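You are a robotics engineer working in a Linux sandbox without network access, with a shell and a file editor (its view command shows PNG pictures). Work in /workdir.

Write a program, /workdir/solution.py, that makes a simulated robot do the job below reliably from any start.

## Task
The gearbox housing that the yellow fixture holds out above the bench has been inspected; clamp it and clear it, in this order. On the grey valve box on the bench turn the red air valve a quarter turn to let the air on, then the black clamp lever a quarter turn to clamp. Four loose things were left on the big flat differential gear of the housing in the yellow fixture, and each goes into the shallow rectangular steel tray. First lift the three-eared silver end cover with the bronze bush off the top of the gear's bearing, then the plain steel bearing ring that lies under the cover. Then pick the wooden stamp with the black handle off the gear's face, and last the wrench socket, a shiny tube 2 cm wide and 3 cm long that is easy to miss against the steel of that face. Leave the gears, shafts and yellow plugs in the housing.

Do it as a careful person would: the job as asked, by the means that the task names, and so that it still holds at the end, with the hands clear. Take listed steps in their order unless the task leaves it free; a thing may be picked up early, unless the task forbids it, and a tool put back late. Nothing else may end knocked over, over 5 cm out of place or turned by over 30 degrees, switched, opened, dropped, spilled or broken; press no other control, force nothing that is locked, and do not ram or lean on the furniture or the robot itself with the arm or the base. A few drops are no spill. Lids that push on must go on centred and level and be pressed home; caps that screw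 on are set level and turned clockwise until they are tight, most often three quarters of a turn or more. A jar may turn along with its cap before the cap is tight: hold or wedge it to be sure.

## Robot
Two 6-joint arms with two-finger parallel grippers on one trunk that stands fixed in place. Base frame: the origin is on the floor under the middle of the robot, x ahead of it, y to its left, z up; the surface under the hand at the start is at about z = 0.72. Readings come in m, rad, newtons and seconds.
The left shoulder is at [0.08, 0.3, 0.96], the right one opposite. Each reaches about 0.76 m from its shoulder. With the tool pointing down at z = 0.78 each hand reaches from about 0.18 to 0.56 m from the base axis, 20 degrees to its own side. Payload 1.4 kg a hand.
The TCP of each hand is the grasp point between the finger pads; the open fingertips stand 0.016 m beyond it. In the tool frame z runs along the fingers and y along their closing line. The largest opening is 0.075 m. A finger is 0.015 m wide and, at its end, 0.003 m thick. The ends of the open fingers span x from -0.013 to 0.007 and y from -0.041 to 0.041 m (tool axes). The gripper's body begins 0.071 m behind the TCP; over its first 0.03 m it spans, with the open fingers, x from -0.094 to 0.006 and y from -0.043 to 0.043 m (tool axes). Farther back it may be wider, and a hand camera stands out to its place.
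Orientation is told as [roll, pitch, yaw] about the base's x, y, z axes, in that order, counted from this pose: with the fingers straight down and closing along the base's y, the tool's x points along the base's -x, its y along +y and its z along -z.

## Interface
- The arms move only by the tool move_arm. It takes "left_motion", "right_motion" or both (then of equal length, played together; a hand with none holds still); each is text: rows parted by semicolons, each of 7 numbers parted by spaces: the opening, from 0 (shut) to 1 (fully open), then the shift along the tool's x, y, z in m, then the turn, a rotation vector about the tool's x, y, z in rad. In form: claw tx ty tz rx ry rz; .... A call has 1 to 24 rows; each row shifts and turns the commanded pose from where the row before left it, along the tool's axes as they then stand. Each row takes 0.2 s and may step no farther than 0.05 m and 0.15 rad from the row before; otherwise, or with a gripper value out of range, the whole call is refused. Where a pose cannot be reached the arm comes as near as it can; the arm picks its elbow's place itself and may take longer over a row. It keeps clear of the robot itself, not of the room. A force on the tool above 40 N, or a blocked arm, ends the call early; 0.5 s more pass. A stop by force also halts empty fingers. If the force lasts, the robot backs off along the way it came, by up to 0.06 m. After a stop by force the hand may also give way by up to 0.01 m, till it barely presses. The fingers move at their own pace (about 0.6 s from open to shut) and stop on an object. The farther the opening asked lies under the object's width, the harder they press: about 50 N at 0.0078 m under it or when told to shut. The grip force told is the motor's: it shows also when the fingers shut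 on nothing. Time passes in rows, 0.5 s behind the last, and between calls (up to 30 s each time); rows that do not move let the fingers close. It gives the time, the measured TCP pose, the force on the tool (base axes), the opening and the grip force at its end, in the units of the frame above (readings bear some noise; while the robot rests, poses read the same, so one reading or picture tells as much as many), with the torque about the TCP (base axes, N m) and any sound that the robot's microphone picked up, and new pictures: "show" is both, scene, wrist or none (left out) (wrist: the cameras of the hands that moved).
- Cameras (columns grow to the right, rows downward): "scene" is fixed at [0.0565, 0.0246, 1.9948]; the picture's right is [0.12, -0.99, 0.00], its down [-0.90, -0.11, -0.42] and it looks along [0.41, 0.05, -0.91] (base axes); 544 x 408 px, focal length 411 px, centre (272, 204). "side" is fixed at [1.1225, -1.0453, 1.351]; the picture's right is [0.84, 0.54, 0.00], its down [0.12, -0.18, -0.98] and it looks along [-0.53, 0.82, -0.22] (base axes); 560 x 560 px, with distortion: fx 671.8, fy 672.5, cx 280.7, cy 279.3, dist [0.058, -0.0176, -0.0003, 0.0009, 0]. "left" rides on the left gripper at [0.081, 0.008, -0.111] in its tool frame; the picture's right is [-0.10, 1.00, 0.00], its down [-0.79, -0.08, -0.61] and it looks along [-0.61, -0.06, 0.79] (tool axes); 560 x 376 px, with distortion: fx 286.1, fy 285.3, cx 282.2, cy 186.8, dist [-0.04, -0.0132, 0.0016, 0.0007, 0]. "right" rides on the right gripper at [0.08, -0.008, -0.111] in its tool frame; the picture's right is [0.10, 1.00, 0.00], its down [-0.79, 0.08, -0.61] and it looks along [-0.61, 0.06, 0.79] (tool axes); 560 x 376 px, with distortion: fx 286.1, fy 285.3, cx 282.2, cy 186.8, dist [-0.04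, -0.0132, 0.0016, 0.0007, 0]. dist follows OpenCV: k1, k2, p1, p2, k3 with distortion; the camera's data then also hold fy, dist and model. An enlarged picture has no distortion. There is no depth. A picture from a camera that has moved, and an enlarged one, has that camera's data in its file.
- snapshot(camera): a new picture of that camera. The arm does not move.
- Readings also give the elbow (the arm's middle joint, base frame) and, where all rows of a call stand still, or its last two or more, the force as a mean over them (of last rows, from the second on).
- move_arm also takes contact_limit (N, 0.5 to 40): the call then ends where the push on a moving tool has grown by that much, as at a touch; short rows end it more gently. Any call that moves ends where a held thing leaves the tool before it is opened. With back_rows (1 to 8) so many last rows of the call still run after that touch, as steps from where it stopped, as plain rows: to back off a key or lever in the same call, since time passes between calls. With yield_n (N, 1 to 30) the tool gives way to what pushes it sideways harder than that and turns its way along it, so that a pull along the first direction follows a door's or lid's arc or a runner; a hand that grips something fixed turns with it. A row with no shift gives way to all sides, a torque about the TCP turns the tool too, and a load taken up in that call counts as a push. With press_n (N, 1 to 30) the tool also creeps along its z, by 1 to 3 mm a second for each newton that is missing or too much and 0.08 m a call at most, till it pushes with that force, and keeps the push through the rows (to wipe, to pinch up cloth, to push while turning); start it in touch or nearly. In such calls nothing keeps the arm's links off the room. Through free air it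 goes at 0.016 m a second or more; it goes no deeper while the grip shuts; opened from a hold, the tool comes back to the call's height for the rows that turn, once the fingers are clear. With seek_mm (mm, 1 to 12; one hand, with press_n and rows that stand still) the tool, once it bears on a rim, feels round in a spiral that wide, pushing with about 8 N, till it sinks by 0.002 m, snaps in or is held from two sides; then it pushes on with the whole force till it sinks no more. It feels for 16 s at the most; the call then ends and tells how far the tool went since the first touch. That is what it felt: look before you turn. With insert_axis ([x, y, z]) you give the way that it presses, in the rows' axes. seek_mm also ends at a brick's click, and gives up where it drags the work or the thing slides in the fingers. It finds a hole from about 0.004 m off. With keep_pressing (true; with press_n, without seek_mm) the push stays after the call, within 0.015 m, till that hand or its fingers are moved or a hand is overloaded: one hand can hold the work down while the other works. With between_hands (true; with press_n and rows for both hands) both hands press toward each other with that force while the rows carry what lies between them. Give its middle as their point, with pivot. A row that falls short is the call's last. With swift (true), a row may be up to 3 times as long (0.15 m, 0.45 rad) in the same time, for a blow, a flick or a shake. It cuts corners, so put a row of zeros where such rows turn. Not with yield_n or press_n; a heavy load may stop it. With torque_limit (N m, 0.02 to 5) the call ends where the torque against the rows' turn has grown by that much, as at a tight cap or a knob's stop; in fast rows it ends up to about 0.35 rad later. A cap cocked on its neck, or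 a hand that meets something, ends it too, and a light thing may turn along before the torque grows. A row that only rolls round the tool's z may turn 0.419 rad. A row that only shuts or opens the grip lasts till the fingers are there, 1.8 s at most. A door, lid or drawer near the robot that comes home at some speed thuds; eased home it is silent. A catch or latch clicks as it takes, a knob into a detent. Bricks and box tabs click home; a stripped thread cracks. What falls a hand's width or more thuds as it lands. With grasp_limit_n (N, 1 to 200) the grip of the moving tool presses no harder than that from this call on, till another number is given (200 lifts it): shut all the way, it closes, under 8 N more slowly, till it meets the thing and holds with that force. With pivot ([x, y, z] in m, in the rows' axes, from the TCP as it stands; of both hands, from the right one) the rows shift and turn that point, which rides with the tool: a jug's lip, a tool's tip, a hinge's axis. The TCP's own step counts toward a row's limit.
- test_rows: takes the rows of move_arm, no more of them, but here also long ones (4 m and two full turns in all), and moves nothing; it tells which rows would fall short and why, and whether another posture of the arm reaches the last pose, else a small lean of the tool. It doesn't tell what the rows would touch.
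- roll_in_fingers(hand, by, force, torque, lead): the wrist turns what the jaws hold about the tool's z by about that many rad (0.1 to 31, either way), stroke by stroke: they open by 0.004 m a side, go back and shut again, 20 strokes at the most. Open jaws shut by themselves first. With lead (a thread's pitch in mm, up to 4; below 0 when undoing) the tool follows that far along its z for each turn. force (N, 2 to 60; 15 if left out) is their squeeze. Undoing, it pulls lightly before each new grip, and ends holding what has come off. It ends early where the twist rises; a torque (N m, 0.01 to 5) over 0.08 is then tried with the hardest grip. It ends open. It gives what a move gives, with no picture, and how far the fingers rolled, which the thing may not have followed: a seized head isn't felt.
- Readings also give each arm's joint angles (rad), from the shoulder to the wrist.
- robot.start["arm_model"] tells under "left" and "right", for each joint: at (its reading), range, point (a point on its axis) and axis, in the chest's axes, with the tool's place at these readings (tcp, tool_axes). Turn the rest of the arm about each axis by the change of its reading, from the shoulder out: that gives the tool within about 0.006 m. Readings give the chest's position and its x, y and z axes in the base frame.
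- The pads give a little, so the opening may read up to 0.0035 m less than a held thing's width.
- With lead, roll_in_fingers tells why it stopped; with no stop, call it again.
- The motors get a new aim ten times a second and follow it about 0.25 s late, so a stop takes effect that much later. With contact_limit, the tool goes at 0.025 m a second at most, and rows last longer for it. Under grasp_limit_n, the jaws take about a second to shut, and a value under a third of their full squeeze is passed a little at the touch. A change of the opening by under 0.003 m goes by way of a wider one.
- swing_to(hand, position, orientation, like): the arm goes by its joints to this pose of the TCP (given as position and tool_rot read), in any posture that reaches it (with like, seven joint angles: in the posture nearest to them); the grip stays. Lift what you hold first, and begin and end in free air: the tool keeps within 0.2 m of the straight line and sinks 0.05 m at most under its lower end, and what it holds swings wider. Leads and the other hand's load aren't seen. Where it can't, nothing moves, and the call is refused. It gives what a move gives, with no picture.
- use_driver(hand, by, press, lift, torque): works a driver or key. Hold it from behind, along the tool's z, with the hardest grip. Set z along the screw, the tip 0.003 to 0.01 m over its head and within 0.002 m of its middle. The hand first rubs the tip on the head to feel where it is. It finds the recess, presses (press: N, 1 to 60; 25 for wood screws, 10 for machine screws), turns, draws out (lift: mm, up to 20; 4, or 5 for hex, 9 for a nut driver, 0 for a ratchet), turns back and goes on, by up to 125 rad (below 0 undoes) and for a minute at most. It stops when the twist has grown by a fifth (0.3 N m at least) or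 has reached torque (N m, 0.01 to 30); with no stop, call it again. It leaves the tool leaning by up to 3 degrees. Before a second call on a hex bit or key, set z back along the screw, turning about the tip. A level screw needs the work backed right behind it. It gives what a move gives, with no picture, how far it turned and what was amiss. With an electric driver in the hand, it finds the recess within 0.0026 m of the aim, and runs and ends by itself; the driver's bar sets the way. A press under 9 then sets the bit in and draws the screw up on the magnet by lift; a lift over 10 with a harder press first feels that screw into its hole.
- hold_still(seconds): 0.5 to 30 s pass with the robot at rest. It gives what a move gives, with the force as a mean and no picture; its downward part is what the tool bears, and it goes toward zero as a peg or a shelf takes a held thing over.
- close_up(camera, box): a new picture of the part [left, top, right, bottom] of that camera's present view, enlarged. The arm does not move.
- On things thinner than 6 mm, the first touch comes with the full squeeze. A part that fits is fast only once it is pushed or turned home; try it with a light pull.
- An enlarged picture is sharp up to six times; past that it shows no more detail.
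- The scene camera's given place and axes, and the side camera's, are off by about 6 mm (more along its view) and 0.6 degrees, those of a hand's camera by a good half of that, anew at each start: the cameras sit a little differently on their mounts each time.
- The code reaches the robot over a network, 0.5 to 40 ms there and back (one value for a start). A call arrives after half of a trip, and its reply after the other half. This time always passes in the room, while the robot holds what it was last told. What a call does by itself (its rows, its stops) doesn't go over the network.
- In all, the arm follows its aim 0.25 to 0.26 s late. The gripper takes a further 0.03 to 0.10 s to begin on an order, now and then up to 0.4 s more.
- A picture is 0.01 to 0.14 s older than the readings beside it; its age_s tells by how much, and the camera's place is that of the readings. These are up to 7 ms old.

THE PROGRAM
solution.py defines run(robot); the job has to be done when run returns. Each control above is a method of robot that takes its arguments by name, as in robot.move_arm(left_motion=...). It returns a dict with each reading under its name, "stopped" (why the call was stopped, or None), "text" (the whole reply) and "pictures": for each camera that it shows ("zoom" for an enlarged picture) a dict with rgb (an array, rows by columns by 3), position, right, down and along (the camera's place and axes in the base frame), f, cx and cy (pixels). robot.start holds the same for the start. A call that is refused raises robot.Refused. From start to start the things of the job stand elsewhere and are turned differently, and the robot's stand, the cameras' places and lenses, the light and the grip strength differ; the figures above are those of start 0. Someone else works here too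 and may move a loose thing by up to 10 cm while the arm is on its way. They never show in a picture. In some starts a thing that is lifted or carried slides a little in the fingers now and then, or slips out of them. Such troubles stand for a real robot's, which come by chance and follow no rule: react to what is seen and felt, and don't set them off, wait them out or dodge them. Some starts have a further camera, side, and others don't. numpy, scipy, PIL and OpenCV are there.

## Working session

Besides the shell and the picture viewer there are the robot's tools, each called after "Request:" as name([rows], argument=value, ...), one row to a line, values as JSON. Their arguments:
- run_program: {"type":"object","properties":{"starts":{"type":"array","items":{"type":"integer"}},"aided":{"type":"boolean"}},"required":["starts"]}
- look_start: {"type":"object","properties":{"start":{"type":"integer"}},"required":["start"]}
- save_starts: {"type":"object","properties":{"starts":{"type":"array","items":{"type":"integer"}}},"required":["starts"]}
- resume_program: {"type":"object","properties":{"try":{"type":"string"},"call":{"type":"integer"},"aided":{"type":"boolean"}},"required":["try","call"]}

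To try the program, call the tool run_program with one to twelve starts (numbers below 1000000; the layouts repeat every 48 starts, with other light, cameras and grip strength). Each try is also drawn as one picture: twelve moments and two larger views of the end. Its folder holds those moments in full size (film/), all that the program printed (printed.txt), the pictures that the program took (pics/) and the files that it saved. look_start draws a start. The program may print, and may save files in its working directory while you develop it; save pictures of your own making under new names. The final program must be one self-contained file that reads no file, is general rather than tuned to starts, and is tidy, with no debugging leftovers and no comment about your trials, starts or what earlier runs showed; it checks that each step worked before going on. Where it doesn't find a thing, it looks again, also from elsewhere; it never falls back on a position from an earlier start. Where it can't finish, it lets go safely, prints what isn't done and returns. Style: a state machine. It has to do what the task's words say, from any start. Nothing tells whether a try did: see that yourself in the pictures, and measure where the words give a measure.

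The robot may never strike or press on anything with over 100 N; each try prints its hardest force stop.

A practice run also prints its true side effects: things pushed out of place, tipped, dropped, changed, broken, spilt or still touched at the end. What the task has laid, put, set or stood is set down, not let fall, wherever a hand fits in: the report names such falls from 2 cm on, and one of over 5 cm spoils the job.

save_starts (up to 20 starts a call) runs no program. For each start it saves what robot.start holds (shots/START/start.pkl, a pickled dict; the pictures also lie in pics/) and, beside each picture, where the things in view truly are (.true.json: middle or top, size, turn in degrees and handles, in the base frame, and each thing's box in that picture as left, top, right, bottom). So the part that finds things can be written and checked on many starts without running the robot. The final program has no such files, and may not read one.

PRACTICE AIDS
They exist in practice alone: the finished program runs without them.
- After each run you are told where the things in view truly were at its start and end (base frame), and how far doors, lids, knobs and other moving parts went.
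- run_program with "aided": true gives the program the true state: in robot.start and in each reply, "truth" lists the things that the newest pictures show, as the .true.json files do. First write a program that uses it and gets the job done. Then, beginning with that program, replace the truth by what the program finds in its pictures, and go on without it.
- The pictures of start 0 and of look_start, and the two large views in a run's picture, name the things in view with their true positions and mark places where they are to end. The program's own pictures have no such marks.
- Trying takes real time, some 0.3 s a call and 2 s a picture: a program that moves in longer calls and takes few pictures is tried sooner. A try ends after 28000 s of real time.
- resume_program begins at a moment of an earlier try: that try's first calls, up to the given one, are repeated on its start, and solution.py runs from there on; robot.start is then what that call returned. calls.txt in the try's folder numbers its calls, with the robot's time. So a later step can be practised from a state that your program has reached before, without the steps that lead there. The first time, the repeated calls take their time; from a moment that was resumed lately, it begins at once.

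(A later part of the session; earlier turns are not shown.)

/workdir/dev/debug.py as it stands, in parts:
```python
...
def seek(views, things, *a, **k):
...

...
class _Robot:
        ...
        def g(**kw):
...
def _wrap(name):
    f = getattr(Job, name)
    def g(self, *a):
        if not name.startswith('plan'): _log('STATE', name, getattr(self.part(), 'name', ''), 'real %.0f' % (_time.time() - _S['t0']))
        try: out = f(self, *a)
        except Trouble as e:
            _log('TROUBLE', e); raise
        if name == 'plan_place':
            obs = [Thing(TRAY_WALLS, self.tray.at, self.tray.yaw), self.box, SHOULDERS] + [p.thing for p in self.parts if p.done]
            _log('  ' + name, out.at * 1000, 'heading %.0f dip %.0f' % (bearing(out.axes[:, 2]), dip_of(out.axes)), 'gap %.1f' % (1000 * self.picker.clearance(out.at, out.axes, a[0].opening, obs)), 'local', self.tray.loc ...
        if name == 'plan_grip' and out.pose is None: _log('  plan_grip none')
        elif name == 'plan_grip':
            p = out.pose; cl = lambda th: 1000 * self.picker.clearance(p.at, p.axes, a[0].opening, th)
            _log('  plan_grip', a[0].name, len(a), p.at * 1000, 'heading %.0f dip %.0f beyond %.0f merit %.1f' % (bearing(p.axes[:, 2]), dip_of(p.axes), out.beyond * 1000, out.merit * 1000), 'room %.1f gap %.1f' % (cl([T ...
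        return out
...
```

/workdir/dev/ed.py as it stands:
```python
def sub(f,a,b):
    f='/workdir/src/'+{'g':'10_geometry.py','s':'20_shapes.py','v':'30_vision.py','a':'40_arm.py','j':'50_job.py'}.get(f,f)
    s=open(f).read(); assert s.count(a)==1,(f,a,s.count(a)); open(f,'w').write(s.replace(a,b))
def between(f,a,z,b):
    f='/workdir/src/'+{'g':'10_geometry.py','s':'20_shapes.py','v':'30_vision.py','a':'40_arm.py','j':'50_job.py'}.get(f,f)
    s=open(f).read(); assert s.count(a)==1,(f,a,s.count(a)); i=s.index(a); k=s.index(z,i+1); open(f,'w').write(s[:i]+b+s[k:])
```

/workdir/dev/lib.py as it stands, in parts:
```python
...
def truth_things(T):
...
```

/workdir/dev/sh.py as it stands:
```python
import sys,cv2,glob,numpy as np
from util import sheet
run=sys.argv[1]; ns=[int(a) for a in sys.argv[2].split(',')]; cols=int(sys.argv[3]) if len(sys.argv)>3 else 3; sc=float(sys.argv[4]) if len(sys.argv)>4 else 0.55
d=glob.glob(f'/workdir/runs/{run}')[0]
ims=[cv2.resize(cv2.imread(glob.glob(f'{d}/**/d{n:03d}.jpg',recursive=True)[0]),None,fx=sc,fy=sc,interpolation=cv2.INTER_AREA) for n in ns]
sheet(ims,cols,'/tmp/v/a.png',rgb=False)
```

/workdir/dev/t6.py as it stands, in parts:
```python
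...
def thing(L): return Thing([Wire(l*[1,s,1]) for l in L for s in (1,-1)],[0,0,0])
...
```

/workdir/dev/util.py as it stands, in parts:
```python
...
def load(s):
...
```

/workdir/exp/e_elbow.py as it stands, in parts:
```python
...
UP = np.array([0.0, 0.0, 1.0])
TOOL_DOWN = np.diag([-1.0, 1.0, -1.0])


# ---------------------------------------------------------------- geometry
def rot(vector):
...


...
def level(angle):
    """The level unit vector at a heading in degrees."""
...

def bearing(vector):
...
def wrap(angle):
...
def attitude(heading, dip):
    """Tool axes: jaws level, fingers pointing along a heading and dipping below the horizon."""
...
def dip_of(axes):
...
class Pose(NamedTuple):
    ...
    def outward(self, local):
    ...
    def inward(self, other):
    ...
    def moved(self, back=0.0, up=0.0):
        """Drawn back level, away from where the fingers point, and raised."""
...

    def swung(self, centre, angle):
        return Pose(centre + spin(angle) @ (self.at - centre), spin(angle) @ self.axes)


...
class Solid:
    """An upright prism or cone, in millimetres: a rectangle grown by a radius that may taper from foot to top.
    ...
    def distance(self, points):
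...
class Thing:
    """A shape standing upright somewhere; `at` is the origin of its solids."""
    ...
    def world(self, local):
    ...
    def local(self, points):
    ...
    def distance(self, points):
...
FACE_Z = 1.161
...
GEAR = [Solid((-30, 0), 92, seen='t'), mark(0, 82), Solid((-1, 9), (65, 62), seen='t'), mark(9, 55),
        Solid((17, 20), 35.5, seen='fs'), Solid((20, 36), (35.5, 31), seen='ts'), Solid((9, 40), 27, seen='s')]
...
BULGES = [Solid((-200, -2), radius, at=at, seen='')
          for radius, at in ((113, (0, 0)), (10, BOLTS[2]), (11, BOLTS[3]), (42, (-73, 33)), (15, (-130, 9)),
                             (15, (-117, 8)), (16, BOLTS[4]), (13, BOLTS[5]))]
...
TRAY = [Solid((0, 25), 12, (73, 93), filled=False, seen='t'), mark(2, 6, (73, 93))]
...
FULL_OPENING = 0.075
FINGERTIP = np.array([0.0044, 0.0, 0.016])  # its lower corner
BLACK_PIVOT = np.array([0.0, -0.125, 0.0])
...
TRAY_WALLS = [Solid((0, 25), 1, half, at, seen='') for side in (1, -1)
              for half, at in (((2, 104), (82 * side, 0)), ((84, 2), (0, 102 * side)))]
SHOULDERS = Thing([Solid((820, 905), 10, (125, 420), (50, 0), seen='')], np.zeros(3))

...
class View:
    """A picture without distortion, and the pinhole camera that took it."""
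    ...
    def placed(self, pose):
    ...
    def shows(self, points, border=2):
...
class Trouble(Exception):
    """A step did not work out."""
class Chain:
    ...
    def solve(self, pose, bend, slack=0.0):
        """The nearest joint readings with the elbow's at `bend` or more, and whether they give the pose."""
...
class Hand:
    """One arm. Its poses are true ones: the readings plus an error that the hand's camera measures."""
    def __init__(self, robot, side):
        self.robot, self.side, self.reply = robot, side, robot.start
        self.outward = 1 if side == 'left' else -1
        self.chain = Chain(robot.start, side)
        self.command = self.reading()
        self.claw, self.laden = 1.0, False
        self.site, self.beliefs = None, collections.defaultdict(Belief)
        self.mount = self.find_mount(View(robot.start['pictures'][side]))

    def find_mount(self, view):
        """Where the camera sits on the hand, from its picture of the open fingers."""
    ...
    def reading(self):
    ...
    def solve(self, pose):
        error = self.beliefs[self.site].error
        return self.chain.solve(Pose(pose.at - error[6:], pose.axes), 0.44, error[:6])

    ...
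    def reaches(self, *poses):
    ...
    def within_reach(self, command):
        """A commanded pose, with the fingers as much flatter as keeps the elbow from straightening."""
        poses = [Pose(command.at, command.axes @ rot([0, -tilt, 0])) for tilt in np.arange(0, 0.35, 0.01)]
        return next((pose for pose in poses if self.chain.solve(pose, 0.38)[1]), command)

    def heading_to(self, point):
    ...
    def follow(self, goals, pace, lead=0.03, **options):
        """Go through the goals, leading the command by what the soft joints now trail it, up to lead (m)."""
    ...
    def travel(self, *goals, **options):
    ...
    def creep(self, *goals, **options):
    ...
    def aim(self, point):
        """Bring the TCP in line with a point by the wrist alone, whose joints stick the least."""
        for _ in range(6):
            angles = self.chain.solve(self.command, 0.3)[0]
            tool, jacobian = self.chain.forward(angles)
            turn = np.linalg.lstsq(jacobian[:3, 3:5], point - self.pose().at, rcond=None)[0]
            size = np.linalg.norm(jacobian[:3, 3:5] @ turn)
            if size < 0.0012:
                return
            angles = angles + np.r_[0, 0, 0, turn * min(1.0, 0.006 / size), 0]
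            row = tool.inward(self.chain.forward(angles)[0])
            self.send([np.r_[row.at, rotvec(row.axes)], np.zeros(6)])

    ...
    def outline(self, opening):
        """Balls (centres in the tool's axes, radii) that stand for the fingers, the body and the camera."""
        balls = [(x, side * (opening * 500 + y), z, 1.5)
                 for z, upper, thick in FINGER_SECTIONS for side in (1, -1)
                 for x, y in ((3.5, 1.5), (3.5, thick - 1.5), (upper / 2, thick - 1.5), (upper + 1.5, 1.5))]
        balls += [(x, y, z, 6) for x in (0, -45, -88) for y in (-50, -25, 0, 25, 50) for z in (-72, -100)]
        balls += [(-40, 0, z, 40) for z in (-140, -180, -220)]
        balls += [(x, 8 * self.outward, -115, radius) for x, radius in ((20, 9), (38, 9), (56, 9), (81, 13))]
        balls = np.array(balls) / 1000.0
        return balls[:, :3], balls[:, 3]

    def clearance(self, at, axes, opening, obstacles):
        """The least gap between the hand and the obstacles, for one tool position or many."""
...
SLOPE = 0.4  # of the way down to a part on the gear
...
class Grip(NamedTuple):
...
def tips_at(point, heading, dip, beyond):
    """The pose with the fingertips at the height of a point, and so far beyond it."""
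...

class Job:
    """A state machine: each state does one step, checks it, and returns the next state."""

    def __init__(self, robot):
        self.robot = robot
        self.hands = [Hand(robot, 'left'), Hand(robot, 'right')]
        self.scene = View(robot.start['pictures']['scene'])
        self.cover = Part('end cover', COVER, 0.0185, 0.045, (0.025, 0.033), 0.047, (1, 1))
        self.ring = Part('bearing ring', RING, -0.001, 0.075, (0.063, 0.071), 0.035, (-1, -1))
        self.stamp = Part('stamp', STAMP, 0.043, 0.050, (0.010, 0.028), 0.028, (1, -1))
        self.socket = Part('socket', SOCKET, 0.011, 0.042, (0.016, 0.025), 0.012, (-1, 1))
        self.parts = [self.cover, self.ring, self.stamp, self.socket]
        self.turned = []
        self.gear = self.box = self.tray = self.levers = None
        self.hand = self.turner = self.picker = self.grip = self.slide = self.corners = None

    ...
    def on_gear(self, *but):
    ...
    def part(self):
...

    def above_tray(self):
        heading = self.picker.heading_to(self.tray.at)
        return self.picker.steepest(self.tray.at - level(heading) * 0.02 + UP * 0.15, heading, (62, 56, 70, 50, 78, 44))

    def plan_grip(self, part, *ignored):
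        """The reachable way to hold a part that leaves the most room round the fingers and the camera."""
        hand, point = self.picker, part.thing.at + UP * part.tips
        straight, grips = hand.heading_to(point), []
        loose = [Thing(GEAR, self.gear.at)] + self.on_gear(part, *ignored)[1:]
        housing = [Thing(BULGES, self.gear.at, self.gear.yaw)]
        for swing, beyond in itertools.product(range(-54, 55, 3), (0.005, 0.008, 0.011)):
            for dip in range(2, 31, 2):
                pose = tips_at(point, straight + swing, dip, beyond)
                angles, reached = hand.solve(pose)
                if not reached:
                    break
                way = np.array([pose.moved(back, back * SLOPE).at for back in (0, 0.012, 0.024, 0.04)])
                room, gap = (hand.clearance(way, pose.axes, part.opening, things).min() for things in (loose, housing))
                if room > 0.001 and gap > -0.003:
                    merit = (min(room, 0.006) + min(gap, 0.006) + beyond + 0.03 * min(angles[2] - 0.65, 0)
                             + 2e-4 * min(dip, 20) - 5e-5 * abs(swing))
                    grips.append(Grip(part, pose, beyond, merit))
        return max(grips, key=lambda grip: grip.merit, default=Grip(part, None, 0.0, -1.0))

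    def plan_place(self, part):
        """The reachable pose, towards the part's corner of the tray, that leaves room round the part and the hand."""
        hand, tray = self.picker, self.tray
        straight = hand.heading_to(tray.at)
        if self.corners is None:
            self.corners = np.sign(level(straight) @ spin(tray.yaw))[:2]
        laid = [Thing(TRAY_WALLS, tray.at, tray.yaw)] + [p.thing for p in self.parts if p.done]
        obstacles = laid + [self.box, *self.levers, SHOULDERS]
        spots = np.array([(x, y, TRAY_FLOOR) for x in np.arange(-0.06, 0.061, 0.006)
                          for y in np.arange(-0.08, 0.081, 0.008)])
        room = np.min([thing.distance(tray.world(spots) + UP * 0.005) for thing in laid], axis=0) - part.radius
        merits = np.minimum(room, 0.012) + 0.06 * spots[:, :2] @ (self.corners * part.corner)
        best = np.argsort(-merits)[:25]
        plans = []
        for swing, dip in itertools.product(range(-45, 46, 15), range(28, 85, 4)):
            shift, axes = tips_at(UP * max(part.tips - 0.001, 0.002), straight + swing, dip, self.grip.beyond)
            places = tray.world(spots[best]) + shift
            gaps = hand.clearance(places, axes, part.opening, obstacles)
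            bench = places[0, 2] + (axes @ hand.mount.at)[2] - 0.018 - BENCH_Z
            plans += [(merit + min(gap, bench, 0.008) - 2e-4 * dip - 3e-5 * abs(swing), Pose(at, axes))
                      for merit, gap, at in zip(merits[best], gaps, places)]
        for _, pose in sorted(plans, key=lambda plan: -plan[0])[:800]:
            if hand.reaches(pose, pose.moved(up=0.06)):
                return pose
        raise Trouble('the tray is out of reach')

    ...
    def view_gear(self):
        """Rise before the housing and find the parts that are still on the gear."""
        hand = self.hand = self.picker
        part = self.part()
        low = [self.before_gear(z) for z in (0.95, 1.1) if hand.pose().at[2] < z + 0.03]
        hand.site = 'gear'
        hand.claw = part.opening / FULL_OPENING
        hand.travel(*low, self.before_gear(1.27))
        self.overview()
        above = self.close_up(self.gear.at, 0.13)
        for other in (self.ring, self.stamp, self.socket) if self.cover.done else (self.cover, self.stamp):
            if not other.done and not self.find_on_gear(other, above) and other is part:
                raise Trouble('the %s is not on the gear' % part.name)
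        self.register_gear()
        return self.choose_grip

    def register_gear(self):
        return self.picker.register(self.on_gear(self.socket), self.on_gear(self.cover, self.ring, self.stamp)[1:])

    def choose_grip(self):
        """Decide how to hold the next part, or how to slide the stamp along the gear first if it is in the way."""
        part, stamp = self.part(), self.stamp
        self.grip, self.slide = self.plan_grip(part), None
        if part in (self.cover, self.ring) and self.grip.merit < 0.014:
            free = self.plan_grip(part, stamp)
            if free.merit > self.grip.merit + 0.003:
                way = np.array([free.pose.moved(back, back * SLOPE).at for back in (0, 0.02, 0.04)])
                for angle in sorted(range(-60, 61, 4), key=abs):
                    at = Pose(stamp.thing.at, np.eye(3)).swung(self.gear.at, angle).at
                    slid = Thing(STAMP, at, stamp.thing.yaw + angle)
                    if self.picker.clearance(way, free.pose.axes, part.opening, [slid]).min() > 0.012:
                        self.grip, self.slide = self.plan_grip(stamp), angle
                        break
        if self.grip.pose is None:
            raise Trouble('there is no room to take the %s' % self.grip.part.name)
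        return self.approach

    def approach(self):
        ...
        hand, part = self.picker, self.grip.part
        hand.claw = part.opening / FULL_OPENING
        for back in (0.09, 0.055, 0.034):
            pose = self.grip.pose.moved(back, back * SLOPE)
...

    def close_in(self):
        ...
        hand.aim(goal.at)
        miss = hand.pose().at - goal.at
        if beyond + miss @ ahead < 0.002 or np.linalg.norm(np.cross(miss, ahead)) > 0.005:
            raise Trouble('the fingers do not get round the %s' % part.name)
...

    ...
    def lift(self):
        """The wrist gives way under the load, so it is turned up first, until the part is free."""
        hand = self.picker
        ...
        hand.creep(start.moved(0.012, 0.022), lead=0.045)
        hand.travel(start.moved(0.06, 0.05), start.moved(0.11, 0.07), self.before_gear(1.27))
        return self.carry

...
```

View /workdir/runs/032_start19/film.png

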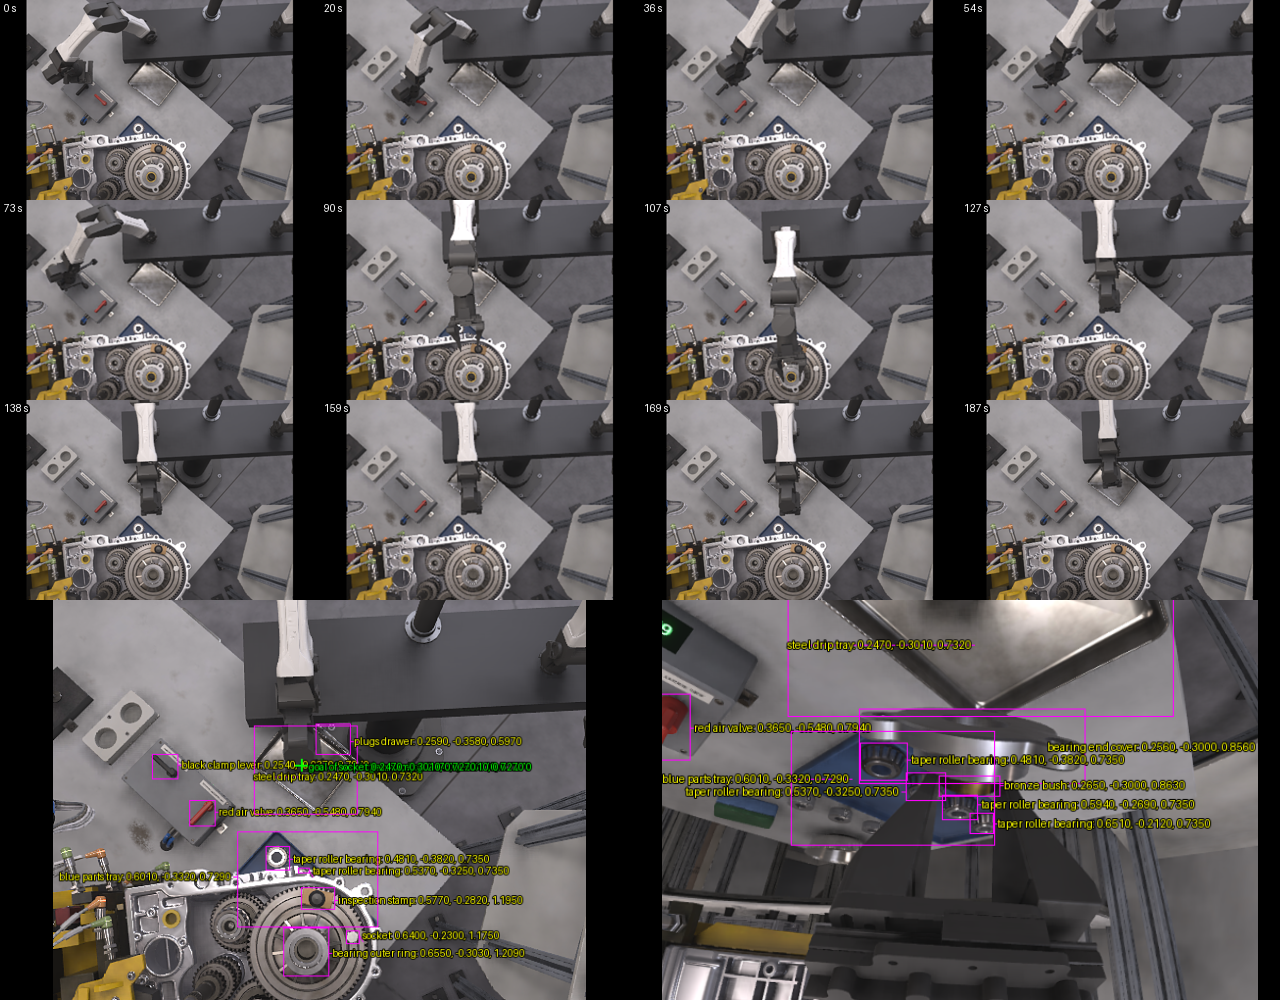

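```bash
cd /workdir; awk '/STATE lift stamp/,/STATE view_gear socket/' runs/032_start8/log.txt | cut -c1-210; cd dev; python sh.py 032_start8 $(awk '/STATE lift stamp/,/STATE view_gear socket/' ../runs/032_start8/log.txt | grep -o "register tray [0-9]*" | awk '{printf "%s,",$3}')$(grep -o "register tray [0-9]*" ../runs/032_start8/log.txt | tail -1 | awk '{print $3}') 2 0.7
```

```text
[280.0] STATE lift stamp real 573
[285.8]   aim [ 503.4  206.6 1224. ] from [ 0.  0. 10.] to [-5.4  3.2  3.6] dip 19.0 F [-2.5 -1.9  0.5]
[287.1]   move [ 491.7  209.2 1236. ] dip 21 miss [-11.9  -5.6 -15. ] lag [-4.   5.7  1.3] w 22.7 elbow 1.285
[289.1]   move [ 349.2  270.8 1270. ] dip 30 miss [-2.3 -1.9 -1. ] lag [-6.4  3.8  0.4] w 22.7 elbow 1.042
[289.1] STATE carry stamp real 586
[291.9]   move [319.4 274.  950. ] dip 58 miss [ 2.2 -0.6 -3.9] lag [-3.9  3.  -3.9] w 22.7 elbow 2.37
[291.9]     TRUTH inspection stamp [314. 280. 931.] -57.0 [0.888, 0.975]
[291.9]   seek steel drip tray [] at [ 309.6 -187.8] yaw 18 moved [ 0.1 -0.1] e 0.58 t 0.00
[295.9]   move [ 301.1 -169.7  870. ] dip 62 miss [-1.6 -4.4  2.7] lag [-5.8 -1.5 -1.5] w 22.7 elbow 1.389
[295.9]     TRUTH inspection stamp [ 297. -151.  846.] -117.0 [0.803, 0.89]
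[295.9]   register tray 47 e 0.65 off [ 26.7  33.2 -22.7] [ 1.1  9.6 -1.6] change [0.4 3.7 1.8] [ 0.3  0.  -0.2] q [-2.2  0.8  0.   8.7 -2.4 -0.1] [29.  -4.6 -1. ]
[295.9] STATE lay_down stamp real 597
[295.9]   plan_place [ 326.3 -122.5  777.4] heading -65 dip 28 gap 25.3 local [35.9 57.1 57.4]
[300.2]   move [ 326.3 -122.5  857.4] dip 28 miss [0.1 2.6 6. ] lag [-6.   2.   4.8] w 22.7 elbow 2.236
[300.2]     TRUTH inspection stamp [ 323. -124.  827.] -111.0 [0.79, 0.865]
[300.2]   register tray 48 e 0.65 off [ 27.4  19.3 -39.2] [ 1.5  9.8 -1.5] change [-0.7 -1.8 -1.3] [0.6 0.4 0.1] q [-2.1  0.9 -0.3  9.4 -2.9 -0.2] [30.3 -5.4 -1.4]
[303.0]   move [ 326.3 -122.5  837.4] dip 28 miss [ 0.   1.4 -9.4] lag [-5.4  2.8 -4.9] w 22.7 elbow 2.29
[304.7]   move [ 326.3 -122.5  809.3] dip 28 miss [ 0.1 -0.4  2.4] lag [-5.2  2.3 -2.6] w 22.7 elbow 2.299
[306.3]   move [ 326.3 -122.5  781.3] dip 28 miss [ -3.9   6.  -12.8] lag [ -8.1   6.8 -16.6] w 22.7 elbow 2.292
[307.2]   move [ 326.3 -122.5  777.4] dip 28 miss [ -6.9   9.3 -16.7] lag [ -5.8   7.8 -18. ] w 23.4 elbow 2.274
[308.6]   jaws 0.6666666666666667 0.0504 F [-1.4  2.2  3.1]
[310.3]   move [ 322.1 -113.5  812.4] dip 28 miss [-5.2  2.6  1.5] lag [-5.2  2.6  1.3] w 50.4 elbow 2.32
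[312.7]   move [ 301.1 -169.7  870. ] dip 62 miss [-1.3 -1.8 -4.4] lag [-6.4  0.7 -3.4] w 50.4 elbow 1.365
[312.7]     TRUTH bearing outer ring [ 282. -156.  732.] 174.0 [0.724, 0.74]
[312.7]     TRUTH inspection stamp [ 334. -117.  764.] -108.0 [0.724, 0.805]
[312.7]   register tray 49 e 0.68 off [ 28.1  33.1 -21.8] [ 1.3  9.9 -1.5] change [2.1 0.7 1.7] [-0.5 -0.2 -0.2] q [-2.2  0.7 -0.4  9.5 -2.5  0. ] [30.5 -5.2 -1.4]
[312.7]   seek inspection stamp [50] at [ 346.1 -146.8] yaw -101 moved [ 19.4 -23.3] e 0.28 t 0.70
[312.7] STATE view_gear socket real 615
```

View /tmp/v/a.png

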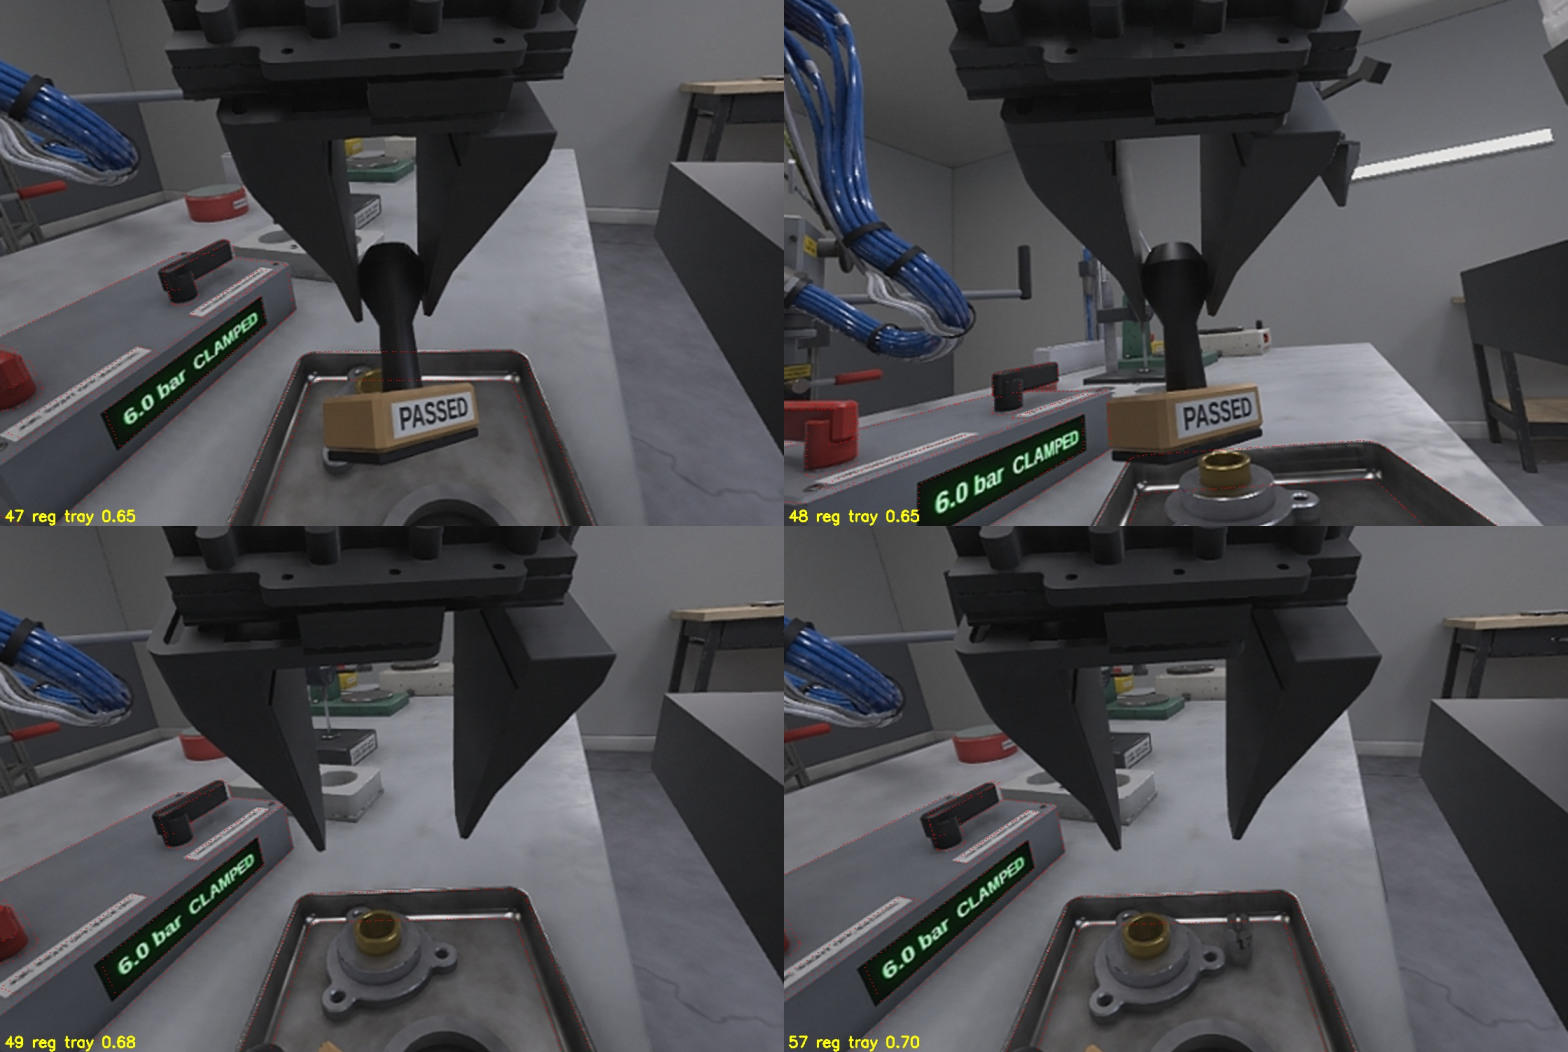

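```bash
cd /workdir; ls runs/032_start8/film | tail -4; python - <<'E'
import cv2,glob
fs=sorted(glob.glob('/workdir/runs/032_start8/film/*'))
im=cv2.imread('/workdir/runs/032_start8/film.png'); print(im.shape)
cv2.imwrite('/tmp/v/a.png',im[400:])
E
```

```text
08_246s.png
09_292s.png
10_339s.png
11_392s.png
(1000, 1280, 3)
```

View /tmp/v/a.png

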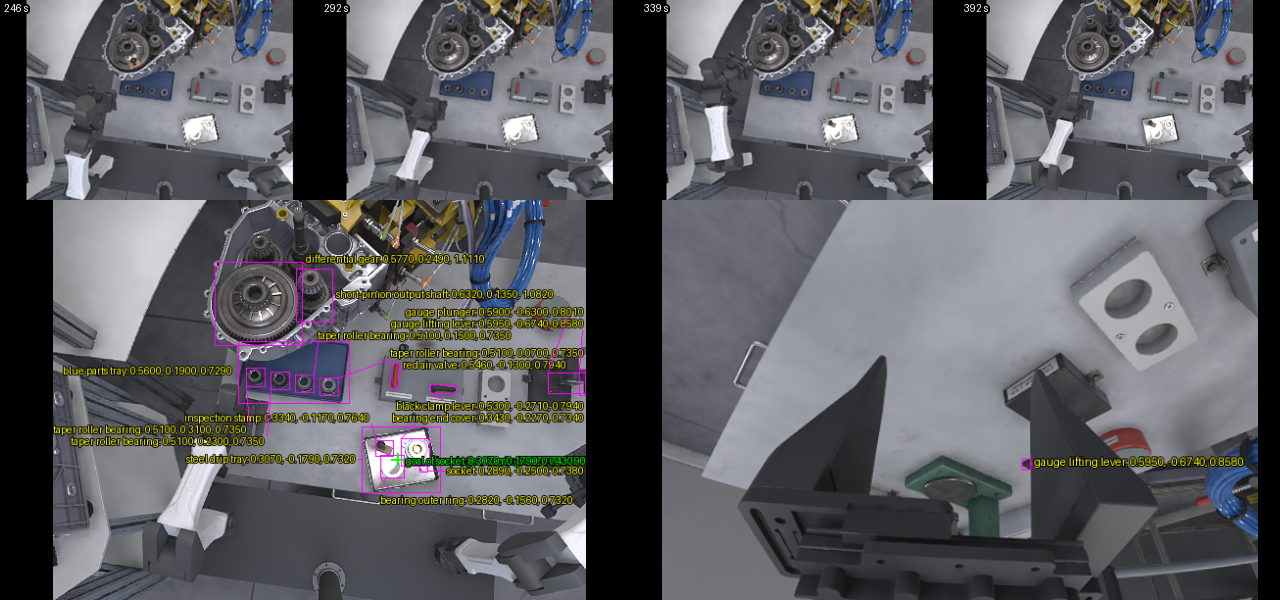

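```bash
cd /workdir; grep -B3 -A0 -E "seek (bearing outer ring|bearing end cover|socket|inspection stamp).*\[ ?[23][0-9][0-9]\.[0-9]* +-" runs/032_start8/log.txt | cut -c1-170 | grep -v move
cat > dev/t9.py <<'E'
import sys
from lib import *
np.set_printoptions(precision=0)
for n in range(48):
    st,T=load(n); t=T['steel drip tray']; g=T['bearing outer ring']['centre']; b=T['red air valve']['pivot']
    sh=np.array([0.08,0.3 if g[1]>0 else -0.3]); d=np.array(t['centre'][:2])-sh
    print(n,t['centre'][:2],t['yaw'],'dist %.2f head %.0f'%(np.linalg.norm(d),bearing(d)),end=' | ' if n%2==0 else '\n')
E
cd dev; python t9.py
```

```text
[160.9]     TRUTH bearing end cover [ 343. -227.  734.] 164.0 [0.724, 0.744]
[160.9]   register tray 24 e 0.74 off [ 25.9  29.2 -23.6] [ 0.8  9.5 -2.2] change [ 4.3 -4.1  0.1] [ 1.   0.3 -0.5] q [-2.1  1.1  0.3  8.1 -1.9  0.4] [27.9 -8.   1.9]
--
[238.5]     TRUTH bearing outer ring [ 276. -150.  732.] -175.0 [0.724, 0.74]
[238.5]   register tray 37 e 0.70 off [ 26.9  29.2 -25. ] [ 0.8  9.6 -1.4] change [ 2.1 -3.2  0.9] [-0.3 -0.8 -0. ] q [-2.1  1.1  0.2  8.2 -2.  -0.1] [28.4 -7.8 -0.2]
--
[312.7]     TRUTH bearing outer ring [ 282. -156.  732.] 174.0 [0.724, 0.74]
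[312.7]     TRUTH inspection stamp [ 334. -117.  764.] -108.0 [0.724, 0.805]
[312.7]   register tray 49 e 0.68 off [ 28.1  33.1 -21.8] [ 1.3  9.9 -1.5] change [2.1 0.7 1.7] [-0.5 -0.2 -0.2] q [-2.2  0.7 -0.4  9.5 -2.5  0. ] [30.5 -5.2 -1.4]
--
[386.5]     TRUTH socket [ 289. -250.  738.] -139.0 [0.724, 0.752]
[386.5]   register tray 57 e 0.70 off [ 25.8  29.8 -22.6] [ 1.3 10.1 -1.5] change [-1.5 -2.6  0.8] [ 0.  -0.6  0.1] q [-2.1  0.8 -0.4  9.8 -2.5 -0. ] [28.9 -9.  -1.5]
0 [0.365, -0.03] -38.0 dist 0.44 head -49 | 1 [0.365, -0.104] -22.0 dist 0.49 head -55
2 [0.371, -0.115] 87.0 dist 0.51 head -55 | 3 [0.353, -0.22] -61.0 dist 0.59 head -62
4 [0.426, -0.122] -46.0 dist 0.55 head -51 | 5 [0.379, -0.176] -131.0 dist 0.56 head -58
6 [0.414, -0.189] 174.0 dist 0.59 head -56 | 7 [0.338, -0.014] -109.0 dist 0.41 head -51
8 [0.307, -0.179] -163.0 dist 0.53 head -65 | 9 [0.362, -0.097] -71.0 dist 0.49 head -55
10 [0.394, -0.217] 16.0 dist 0.60 head -59 | 11 [0.361, -0.131] 41.0 dist 0.51 head -57
12 [0.411, -0.115] -9.0 dist 0.53 head -51 | 13 [0.349, 0.079] 150.0 dist 0.35 head -39
14 [0.384, -0.053] -93.0 dist 0.47 head -49 | 15 [0.373, 0.033] 17.0 dist 0.40 head -42
16 [0.405, -0.039] -9.0 dist 0.47 head -46 | 17 [0.334, -0.069] 166.0 dist 0.45 head -55
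18 [0.345, -0.179] 107.0 dist 0.55 head -61 | 19 [0.247, -0.301] -41.0 dist 0.17 head -0
20 [0.389, -0.117] 1.0 dist 0.52 head -53 | 21 [0.403, 0.033] -142.0 dist 0.42 head -40
22 [0.427, -0.175] 147.0 dist 0.59 head -54 | 23 [0.365, 0.022] -149.0 dist 0.40 head -44
24 [0.347, 0.03] 64.0 dist 0.38 head -45 | 25 [0.421, -0.005] -30.0 dist 0.46 head -42
26 [0.352, -0.095] -121.0 dist 0.48 head -55 | 27 [0.344, -0.192] 55.0 dist 0.56 head -62
28 [0.343, -0.111] -4.0 dist 0.49 head -57 | 29 [0.388, -0.047] 8.0 dist 0.46 head -48
30 [0.405, -0.151] 164.0 dist 0.56 head -54 | 31 [0.396, -0.098] -133.0 dist 0.51 head -52
32 [0.34, -0.202] 163.0 dist 0.57 head -63 | 33 [0.382, -0.171] -75.0 dist 0.56 head -57
34 [0.376, -0.155] -155.0 dist 0.54 head -57 | 35 [0.406, -0.059] 4.0 dist 0.48 head -48
36 [0.293, -0.127] 11.0 dist 0.48 head -63 | 37 [0.305, -0.003] -72.0 dist 0.38 head -53
38 [0.363, -0.103] 25.0 dist 0.49 head -55 | 39 [0.364, -0.158] -87.0 dist 0.54 head -58
40 [0.396, -0.195] 55.0 dist 0.59 head -57 | 41 [0.336, -0.081] -157.0 dist 0.46 head -56
42 [0.408, -0.075] 56.0 dist 0.50 head -49 | 43 [0.337, 0.033] -156.0 dist 0.37 head -46
44 [0.332, -0.143] 175.0 dist 0.51 head -60 | 45 [0.381, -0.051] 77.0 dist 0.46 head -49
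46 [0.354, 0.049] -16.0 dist 0.37 head -42 | 47 [0.329, -0.163] 4.0 dist 0.53 head -62
```

```bash
cd /workdir; grep -A1 -E "register tray (24|37|49|57)" runs/032_start8/log.txt | grep seek | cut -c1-170
```

```text
[160.9]   seek bearing end cover [25] at [ 344.9 -235.3] yaw -103 moved [  6.  -14.9] e 0.54 t 0.74
[238.5]   seek bearing outer ring [38] at [ 279.6 -191.4] yaw -86 moved [  7.6 -42. ] e 0.34 t 0.00
[312.7]   seek inspection stamp [50] at [ 346.1 -146.8] yaw -101 moved [ 19.4 -23.3] e 0.28 t 0.70
[386.5]   seek socket [58] at [ 290.8 -256.6] yaw -48 moved [1.4 5. ] e 0.41 t 0.00
```

```bash
cd /workdir/dev; cat > /tmp/e.py <<'E'
from ed import *
sub('g','''    def swung(self, centre, angle):''','''    def tipped(self, angle):
        """With the fingers turned up about the wrist."""
        turn = rot([0.0, -math.radians(angle), 0.0])
        return self.outward(Pose(WRIST - turn @ WRIST, turn))

    def swung(self, centre, angle):''')
sub('g','''TOOL_DOWN = np.diag([-1.0, 1.0, -1.0])
''','''TOOL_DOWN = np.diag([-1.0, 1.0, -1.0])
WRIST = np.array([-0.045, 0.0, -0.24])  # in the tool's axes
''')
sub('s','np.array([0.0044, 0.0, 0.016])','np.array([0.0065, 0.0, 0.016])')
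sub('s','''SHOULDERS = Thing([Solid((820, 905), 10, (125, 420), (50, 0), seen='')], np.zeros(3))''','''TRUNK = Thing([Solid((820, 905), 10, (125, 420), (50, 0), seen='')]
              + [Solid((905, 1010), 60, at=(70, 300 * side), seen='') for side in (1, -1)], np.zeros(3))''')
sub('a','((3.5, 1.5), (3.5, thick - 1.5),','((5, 1.5), (5, thick - 1.5),')
sub('a','pose.axes), 0.44, error[:6])','pose.axes), 0.52, error[:6])')
sub('a','self.chain.solve(pose, 0.38)[1]','self.chain.solve(pose, 0.48)[1]')
sub('a','''        for _ in range(6):
            angles = self.chain.solve(self.command, 0.3)[0]''','''        for _ in range(4):
            angles = self.chain.solve(self.command, 0.3)[0]''')
sub('a','if size < 0.0012:','if size < 0.002:')
sub('a','min(1.0, 0.006 / size)','min(1.0, 0.008 / size)')
sub('a','''        self.mount = self.find_mount(View(robot.start['pictures'][side]))''','''        self.camera = View(robot.start['pictures'][side])
        self.mount = self.find_mount(self.camera)''')
sub('j','COVER, 0.0185,','COVER, 0.019,')
sub('j','RING, -0.001,','RING, -0.003,')
sub('j','STAMP, 0.043,','STAMP, 0.041,')
between('j','''    def above_tray(self):''','''    def plan_place(''','''    def above_tray(self):
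        """A pose clear of the trunk from which the hand's camera takes in as much of the tray as it can."""
        hand, rim, poses = self.picker, self.tray.world(TRAY[0].loops[1]), []
        for back, swing, dip in itertools.product((0.1, 0.06, 0.02, -0.04, -0.08), range(-60, 61, 20), range(46, 89, 6)):
            heading = hand.heading_to(self.tray.at) + swing
            pose = Pose(self.tray.at - level(heading) * back + UP * 0.16, attitude(heading, dip))
            share = hand.camera.placed(pose.outward(hand.mount)).shows(rim, 15).mean()
            poses.append((share - 0.003 * abs(swing) - 0.004 * abs(dip - 70), pose))
        for _, pose in sorted(poses, key=lambda pair: -pair[0]):
            if hand.clearance(*pose, FULL_OPENING, [TRUNK]) > 0.025 and hand.reaches(pose):
                return pose
        raise Trouble('the tray is out of reach')

    def hovering(self, pose, back):
        """Drawn back from a grip, at a height where the fingers pass over everything on the gear."""
        return pose.moved(back, FACE_Z + 0.1 - pose.point(FINGERTIP)[2])

    def plan_grip(self, part, ignored=None, headings=None):
        """The reachable way to hold a part that leaves the most room round the fingers and the camera."""
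        hand, point = self.picker, part.thing.at + UP * part.tips
        straight, grips = hand.heading_to(point), []
        loose = [Thing(GEAR, self.gear.at)] + self.on_gear(part, ignored)[1:]
        housing = [Thing(BULGES, self.gear.at, self.gear.yaw)]
        for heading, beyond in itertools.product(headings or straight + np.arange(-54, 55, 3), (0.005, 0.008, 0.011)):
            for dip in range(0, 31, 2):
                pose = tips_at(point, heading, dip, beyond)
                angles, reached = hand.solve(pose)
                if not reached:
                    break
                room, gap = (hand.clearance(way_to(pose), pose.axes, part.opening, things).min()
                             for things in (loose, housing))
                if room > 0.0 and gap > -0.008:
                    merit = (min(room, 0.006) + min(2.5 * gap, gap, 0.006) + beyond + 2e-4 * min(dip, 20)
                             - 0.17 * min(angles[2] - 0.7, 0) ** 2 - 5e-5 * abs(heading - straight))
                    grips.append(Grip(part, pose, beyond, merit))
        return max(grips, key=lambda grip: grip.merit, default=Grip(part, None, 0.0, -1.0))

''')
sub('j','''class Job:''','''def way_to(pose):
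    """Places of the TCP as it comes down to a grip."""
    return np.array([pose.moved(back, back * SLOPE).at for back in (0, 0.012, 0.024, 0.04, 0.06)])


class Job:''')
sub('j','*self.levers, SHOULDERS]','*self.levers, TRUNK]')
sub('j','range(-45, 46, 15), range(28, 85, 4)','range(-90, 91, 15), range(28, 85, 4)')
sub('j','- 3e-5 * abs(swing), Pose(at, axes))','- 5e-5 * abs(swing), Pose(at, axes))')
sub('j','''        self.register_gear()
        return self.choose_grip
''','''        self.register_gear()
        poses = [self.hovering(tips_at(part.thing.at, hand.heading_to(part.thing.at), dip, 0.0), 0.09)
                 for dip in (20, 16, 12, 8, 4)]
        hand.travel(next((pose for pose in poses if hand.reaches(pose.moved(back=-0.02))), poses[-1]))
        self.register_gear()
        return self.choose_grip
''')
sub('j','''                way = np.array([free.pose.moved(back, back * SLOPE).at for back in (0, 0.02, 0.04)])
''','')
sub('j','self.picker.clearance(way, free.pose.axes,','self.picker.clearance(way_to(free.pose), free.pose.axes,')
between('j','''        for back in (0.09, 0.055, 0.034):''','''        miss = hand.pose().at - goal.at''','''        hand.travel(self.hovering(self.grip.pose, 0.08))
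        for back in (0.055, 0.034):
            pose = self.grip.pose.moved(back, back * SLOPE)
            hand.follow([pose.moved(up=max(FACE_Z + 0.004 - pose.point(hand.mount.at)[2], 0))], back / 4)
            view = self.register_gear()
            if part is not self.socket and seek([view], [part.thing], 0.002, 0, self.on_gear(part), 500)[1].edges < 0.17:
                raise Trouble('the %s is not where it was' % part.name)
            grip = self.plan_grip(part, headings=[bearing(pose.axes[:, 2]) + swing for swing in (-2, 0, 2)])
            self.grip = self.grip if grip.pose is None else grip
        return self.close_in

    def close_in(self):
        """Slide the open fingers round the part, a little high, lower them, and shut them."""
        hand, (part, goal, beyond, _) = self.picker, self.grip
        ahead, high = level(bearing(goal.axes[:, 2])), goal.tipped(1.3)
        hand.creep(high.moved(0.018, 0.005))
        hand.aim(high.moved(0.018, 0.005).at)
        for _ in range(3):
            if (high.at - hand.pose().at) @ ahead > 0.003:
                hand.creep(high)
        hand.aim(goal.at)
''')
sub('j','''        if beyond + miss @ ahead < 0.002 or np.linalg.norm(np.cross(miss, ahead)) > 0.005:''','''        if beyond + miss @ ahead < 0.0015 or np.linalg.norm(np.cross(miss, ahead)) > 0.007:''')
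between('j','''        """The wrist gives way under the load''','''        hand.travel(start.moved(0.06''','''        """The joints give way under the load, so it takes some goes until the part is free."""
        hand = self.picker
        hand.laden = True
        start = hand.pose()
        for _ in range(3):
            if hand.pose().at[2] < start.at[2] + 0.012:
                hand.creep(start.moved(0.007, 0.022), lead=0.045)
''')
E
PYTHONPATH=. python /tmp/e.py; sed -i 's/SHOULDERS/TRUNK/g' debug.py; python - <<'E'
s=open('/workdir/dev/debug.py').read()
s=s.replace("    def g(self, *a):\n        if not name","    def g(self, *a, **k):\n        if not name").replace("try: out = f(self, *a)","try: out = f(self, *a, **k)")
open('/workdir/dev/debug.py','w').write(s)
E
cat > t10.py <<'E'
import sys
from lib import *
class R: pass
Hand.find_mount=lambda self,view:(lambda v:Pose(v.eye,v.axes))(view.placed(self.reading().inward(Pose(view.eye,view.axes))))
np.set_printoptions(precision=0)
for n in map(int,sys.argv[1].split(',')):
    st,T=load(n); r=R(); r.start=st; j=Job(r); th=truth_things(T)
    j.gear=th['gear']; j.tray=th['tray']; j.box=th['box']; j.levers=[th['red'],th['black']]
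    j.picker=h=min(j.hands,key=lambda h:np.linalg.norm(h.chain.shoulder-j.gear.at))
    t=time.time(); P=j.above_tray()
    print(n,'view',(P.at-j.tray.at)*1000,'head %.0f dip %.0f share %.2f'%(bearing(P.axes[:,2]),dip_of(P.axes),h.camera.placed(P.outward(h.mount)).shows(j.tray.world(TRAY[0].loops[1]),15).mean()),np.round(h.solve(P)[0],2).tolist(),'%.1fs'%(time.time()-t))
    for p in j.parts:
        j.grip=Grip(p,None,0.011,0); t=time.time()
        try: P=j.plan_place(p)
        except Trouble as e: print('   ',p.name,e); continue
        m=P.moved(back=0.011).point(FINGERTIP); laid=[Thing(TRAY_WALLS,j.tray.at,j.tray.yaw)]+[q.thing for q in j.parts if q.done]
        at=np.r_[m[:2],0.724]
        print('    %-12s'%p.name,j.tray.local(at)[:2]*1000,'swing %.0f dip %.0f'%(wrap(bearing(P.axes[:,2])-h.heading_to(j.tray.at)),dip_of(P.axes)),'room %.0f gap %.0f trunk %.0f'%(1000*(min(x.distance(at+UP*0.005) for x in laid)-p.radius),1000*h.clearance(*P,p.opening,laid),1000*h.clearance(*P,p.opening,[TRUNK])),np.round(h.solve(P)[0][2:],2).tolist(),'%.1fs'%(time.time()-t))
        p.thing=Thing(p.shape,at,bearing(P.axes[:,2])-50); p.done=True
E
python t10.py 19,10,36,13 & python t8.py 4 10,20 | grep -v -e stamp -e socket > /tmp/o1; wait; cat /tmp/o1
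```

```text
19 view [ 40.   4. 160.] head 5 dip 76 share 0.51 [0.01, -0.16, 2.36, 0.69, 1.55, -0.08] 0.1s
    end cover    [18. 40.] swing -75 dip 36 room 12 gap 13 trunk 11 [2.49, 0.43, 2.49, 1.9] 0.8s
    bearing ring [ 30. -48.] swing 60 dip 84 room 14 gap 10 trunk 4 [2.69, 0.16, 1.47, -1.24] 1.0s
    stamp        [-30.  -8.] swing 60 dip 84 room 5 gap 21 trunk -15 [2.71, 0.35, 1.49, -0.86] 1.4s
    socket       [-42.  64.] swing 75 dip 44 room 18 gap 5 trunk 6 [2.78, -0.06, 0.77, -1.4] 1.7s
10 view [-52.  85. 160.] head -59 dip 76 share 1.00 [0.99, 1.06, 0.61, 1.23, 1.56, -0.03] 0.0s
    end cover    [ 18. -40.] swing 0 dip 40 room 12 gap 12 trunk 126 [0.93, 0.08, 1.54, -0.03] 0.9s
    bearing ring [-18.  48.] swing 0 dip 40 room 16 gap 10 trunk 66 [1.65, -0.35, 1.55, -0.02] 1.0s
    stamp        [48. 64.] swing 0 dip 28 room 3 gap 19 trunk 107 [1.82, -0.64, 1.41, -0.09] 1.1s
    socket       [-42. -64.] swing -15 dip 40 room 18 gap 8 trunk 108 [0.78, 0.15, 1.39, -0.15] 1.5s
36 view [-11.  99. 160.] head -83 dip 76 share 1.00 [0.98, 0.47, 1.63, 0.83, 1.46, -0.47] 0.0s
    end cover    [ 18. -40.] swing 0 dip 40 room 12 gap 12 trunk 35 [1.85, -0.41, 1.53, -0.04] 0.8s
    bearing ring [-18.  48.] swing -15 dip 40 room 16 gap 12 trunk 14 [2.28, -0.67, 1.29, -0.25] 1.1s
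    stamp        [48. 64.] swing 0 dip 28 room 3 gap 19 trunk 25 [2.42, -1.0, 1.35, -0.12] 1.2s
    socket       [-42. -64.] swing -15 dip 40 room 18 gap 8 trunk 11 [1.79, -0.39, 1.4, -0.15] 1.5s
13 view [-77.  63. 160.] head -39 dip 76 share 1.00 [0.64, -0.01, 2.23, 0.68, 1.56, -0.05] 0.0s
    end cover    [-18.  40.] swing -15 dip 32 room 12 gap 8 trunk 24 [2.6, -1.09, 1.33, -0.15] 0.8s
    bearing ring [ 30. -40.] swing 0 dip 40 room 14 gap 9 trunk 11 [2.74, -1.04, 1.42, -0.13] 1.0s
    stamp        [-42. -56.] swing -15 dip 28 room 9 gap 9 trunk 87 [2.53, -0.97, 1.02, -0.33] 1.1s
    socket       [48. 40.] swing -30 dip 36 room 19 gap 7 trunk 9 [2.76, -1.03, 1.09, -0.39] 2.1s
4 10.0 end cover    0 head -0 dip 4 beyond 11 merit 13.7 room 12.3 gap -1.2 q [0.62, 0.4, 1.57] 2s
4 10.0 bearing ring 0 head -24 dip 8 beyond 5 merit 6.2 room 1.1 gap 0.5 q [0.63, 0.44, 1.01] 3s
4 10.0 bearing ring 1 head -15 dip 10 beyond 5 merit 15.1 room 7.1 gap 3.1 q [0.66, 0.47, 1.22] 3s
4 20.0 end cover    0 head 9 dip 2 beyond 5 merit -0.3 room 9.7 gap -4.0 q [0.61, 0.36, 1.79] 1s
4 20.0 bearing ring 0 head -24 dip 6 beyond 5 merit 1.5 room 2.4 gap -1.5 q [0.59, 0.41, 1.01] 2s
4 20.0 bearing ring 1 head -15 dip 8 beyond 5 merit 12.1 room 7.1 gap 1.2 q [0.62, 0.44, 1.22] 2s
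```

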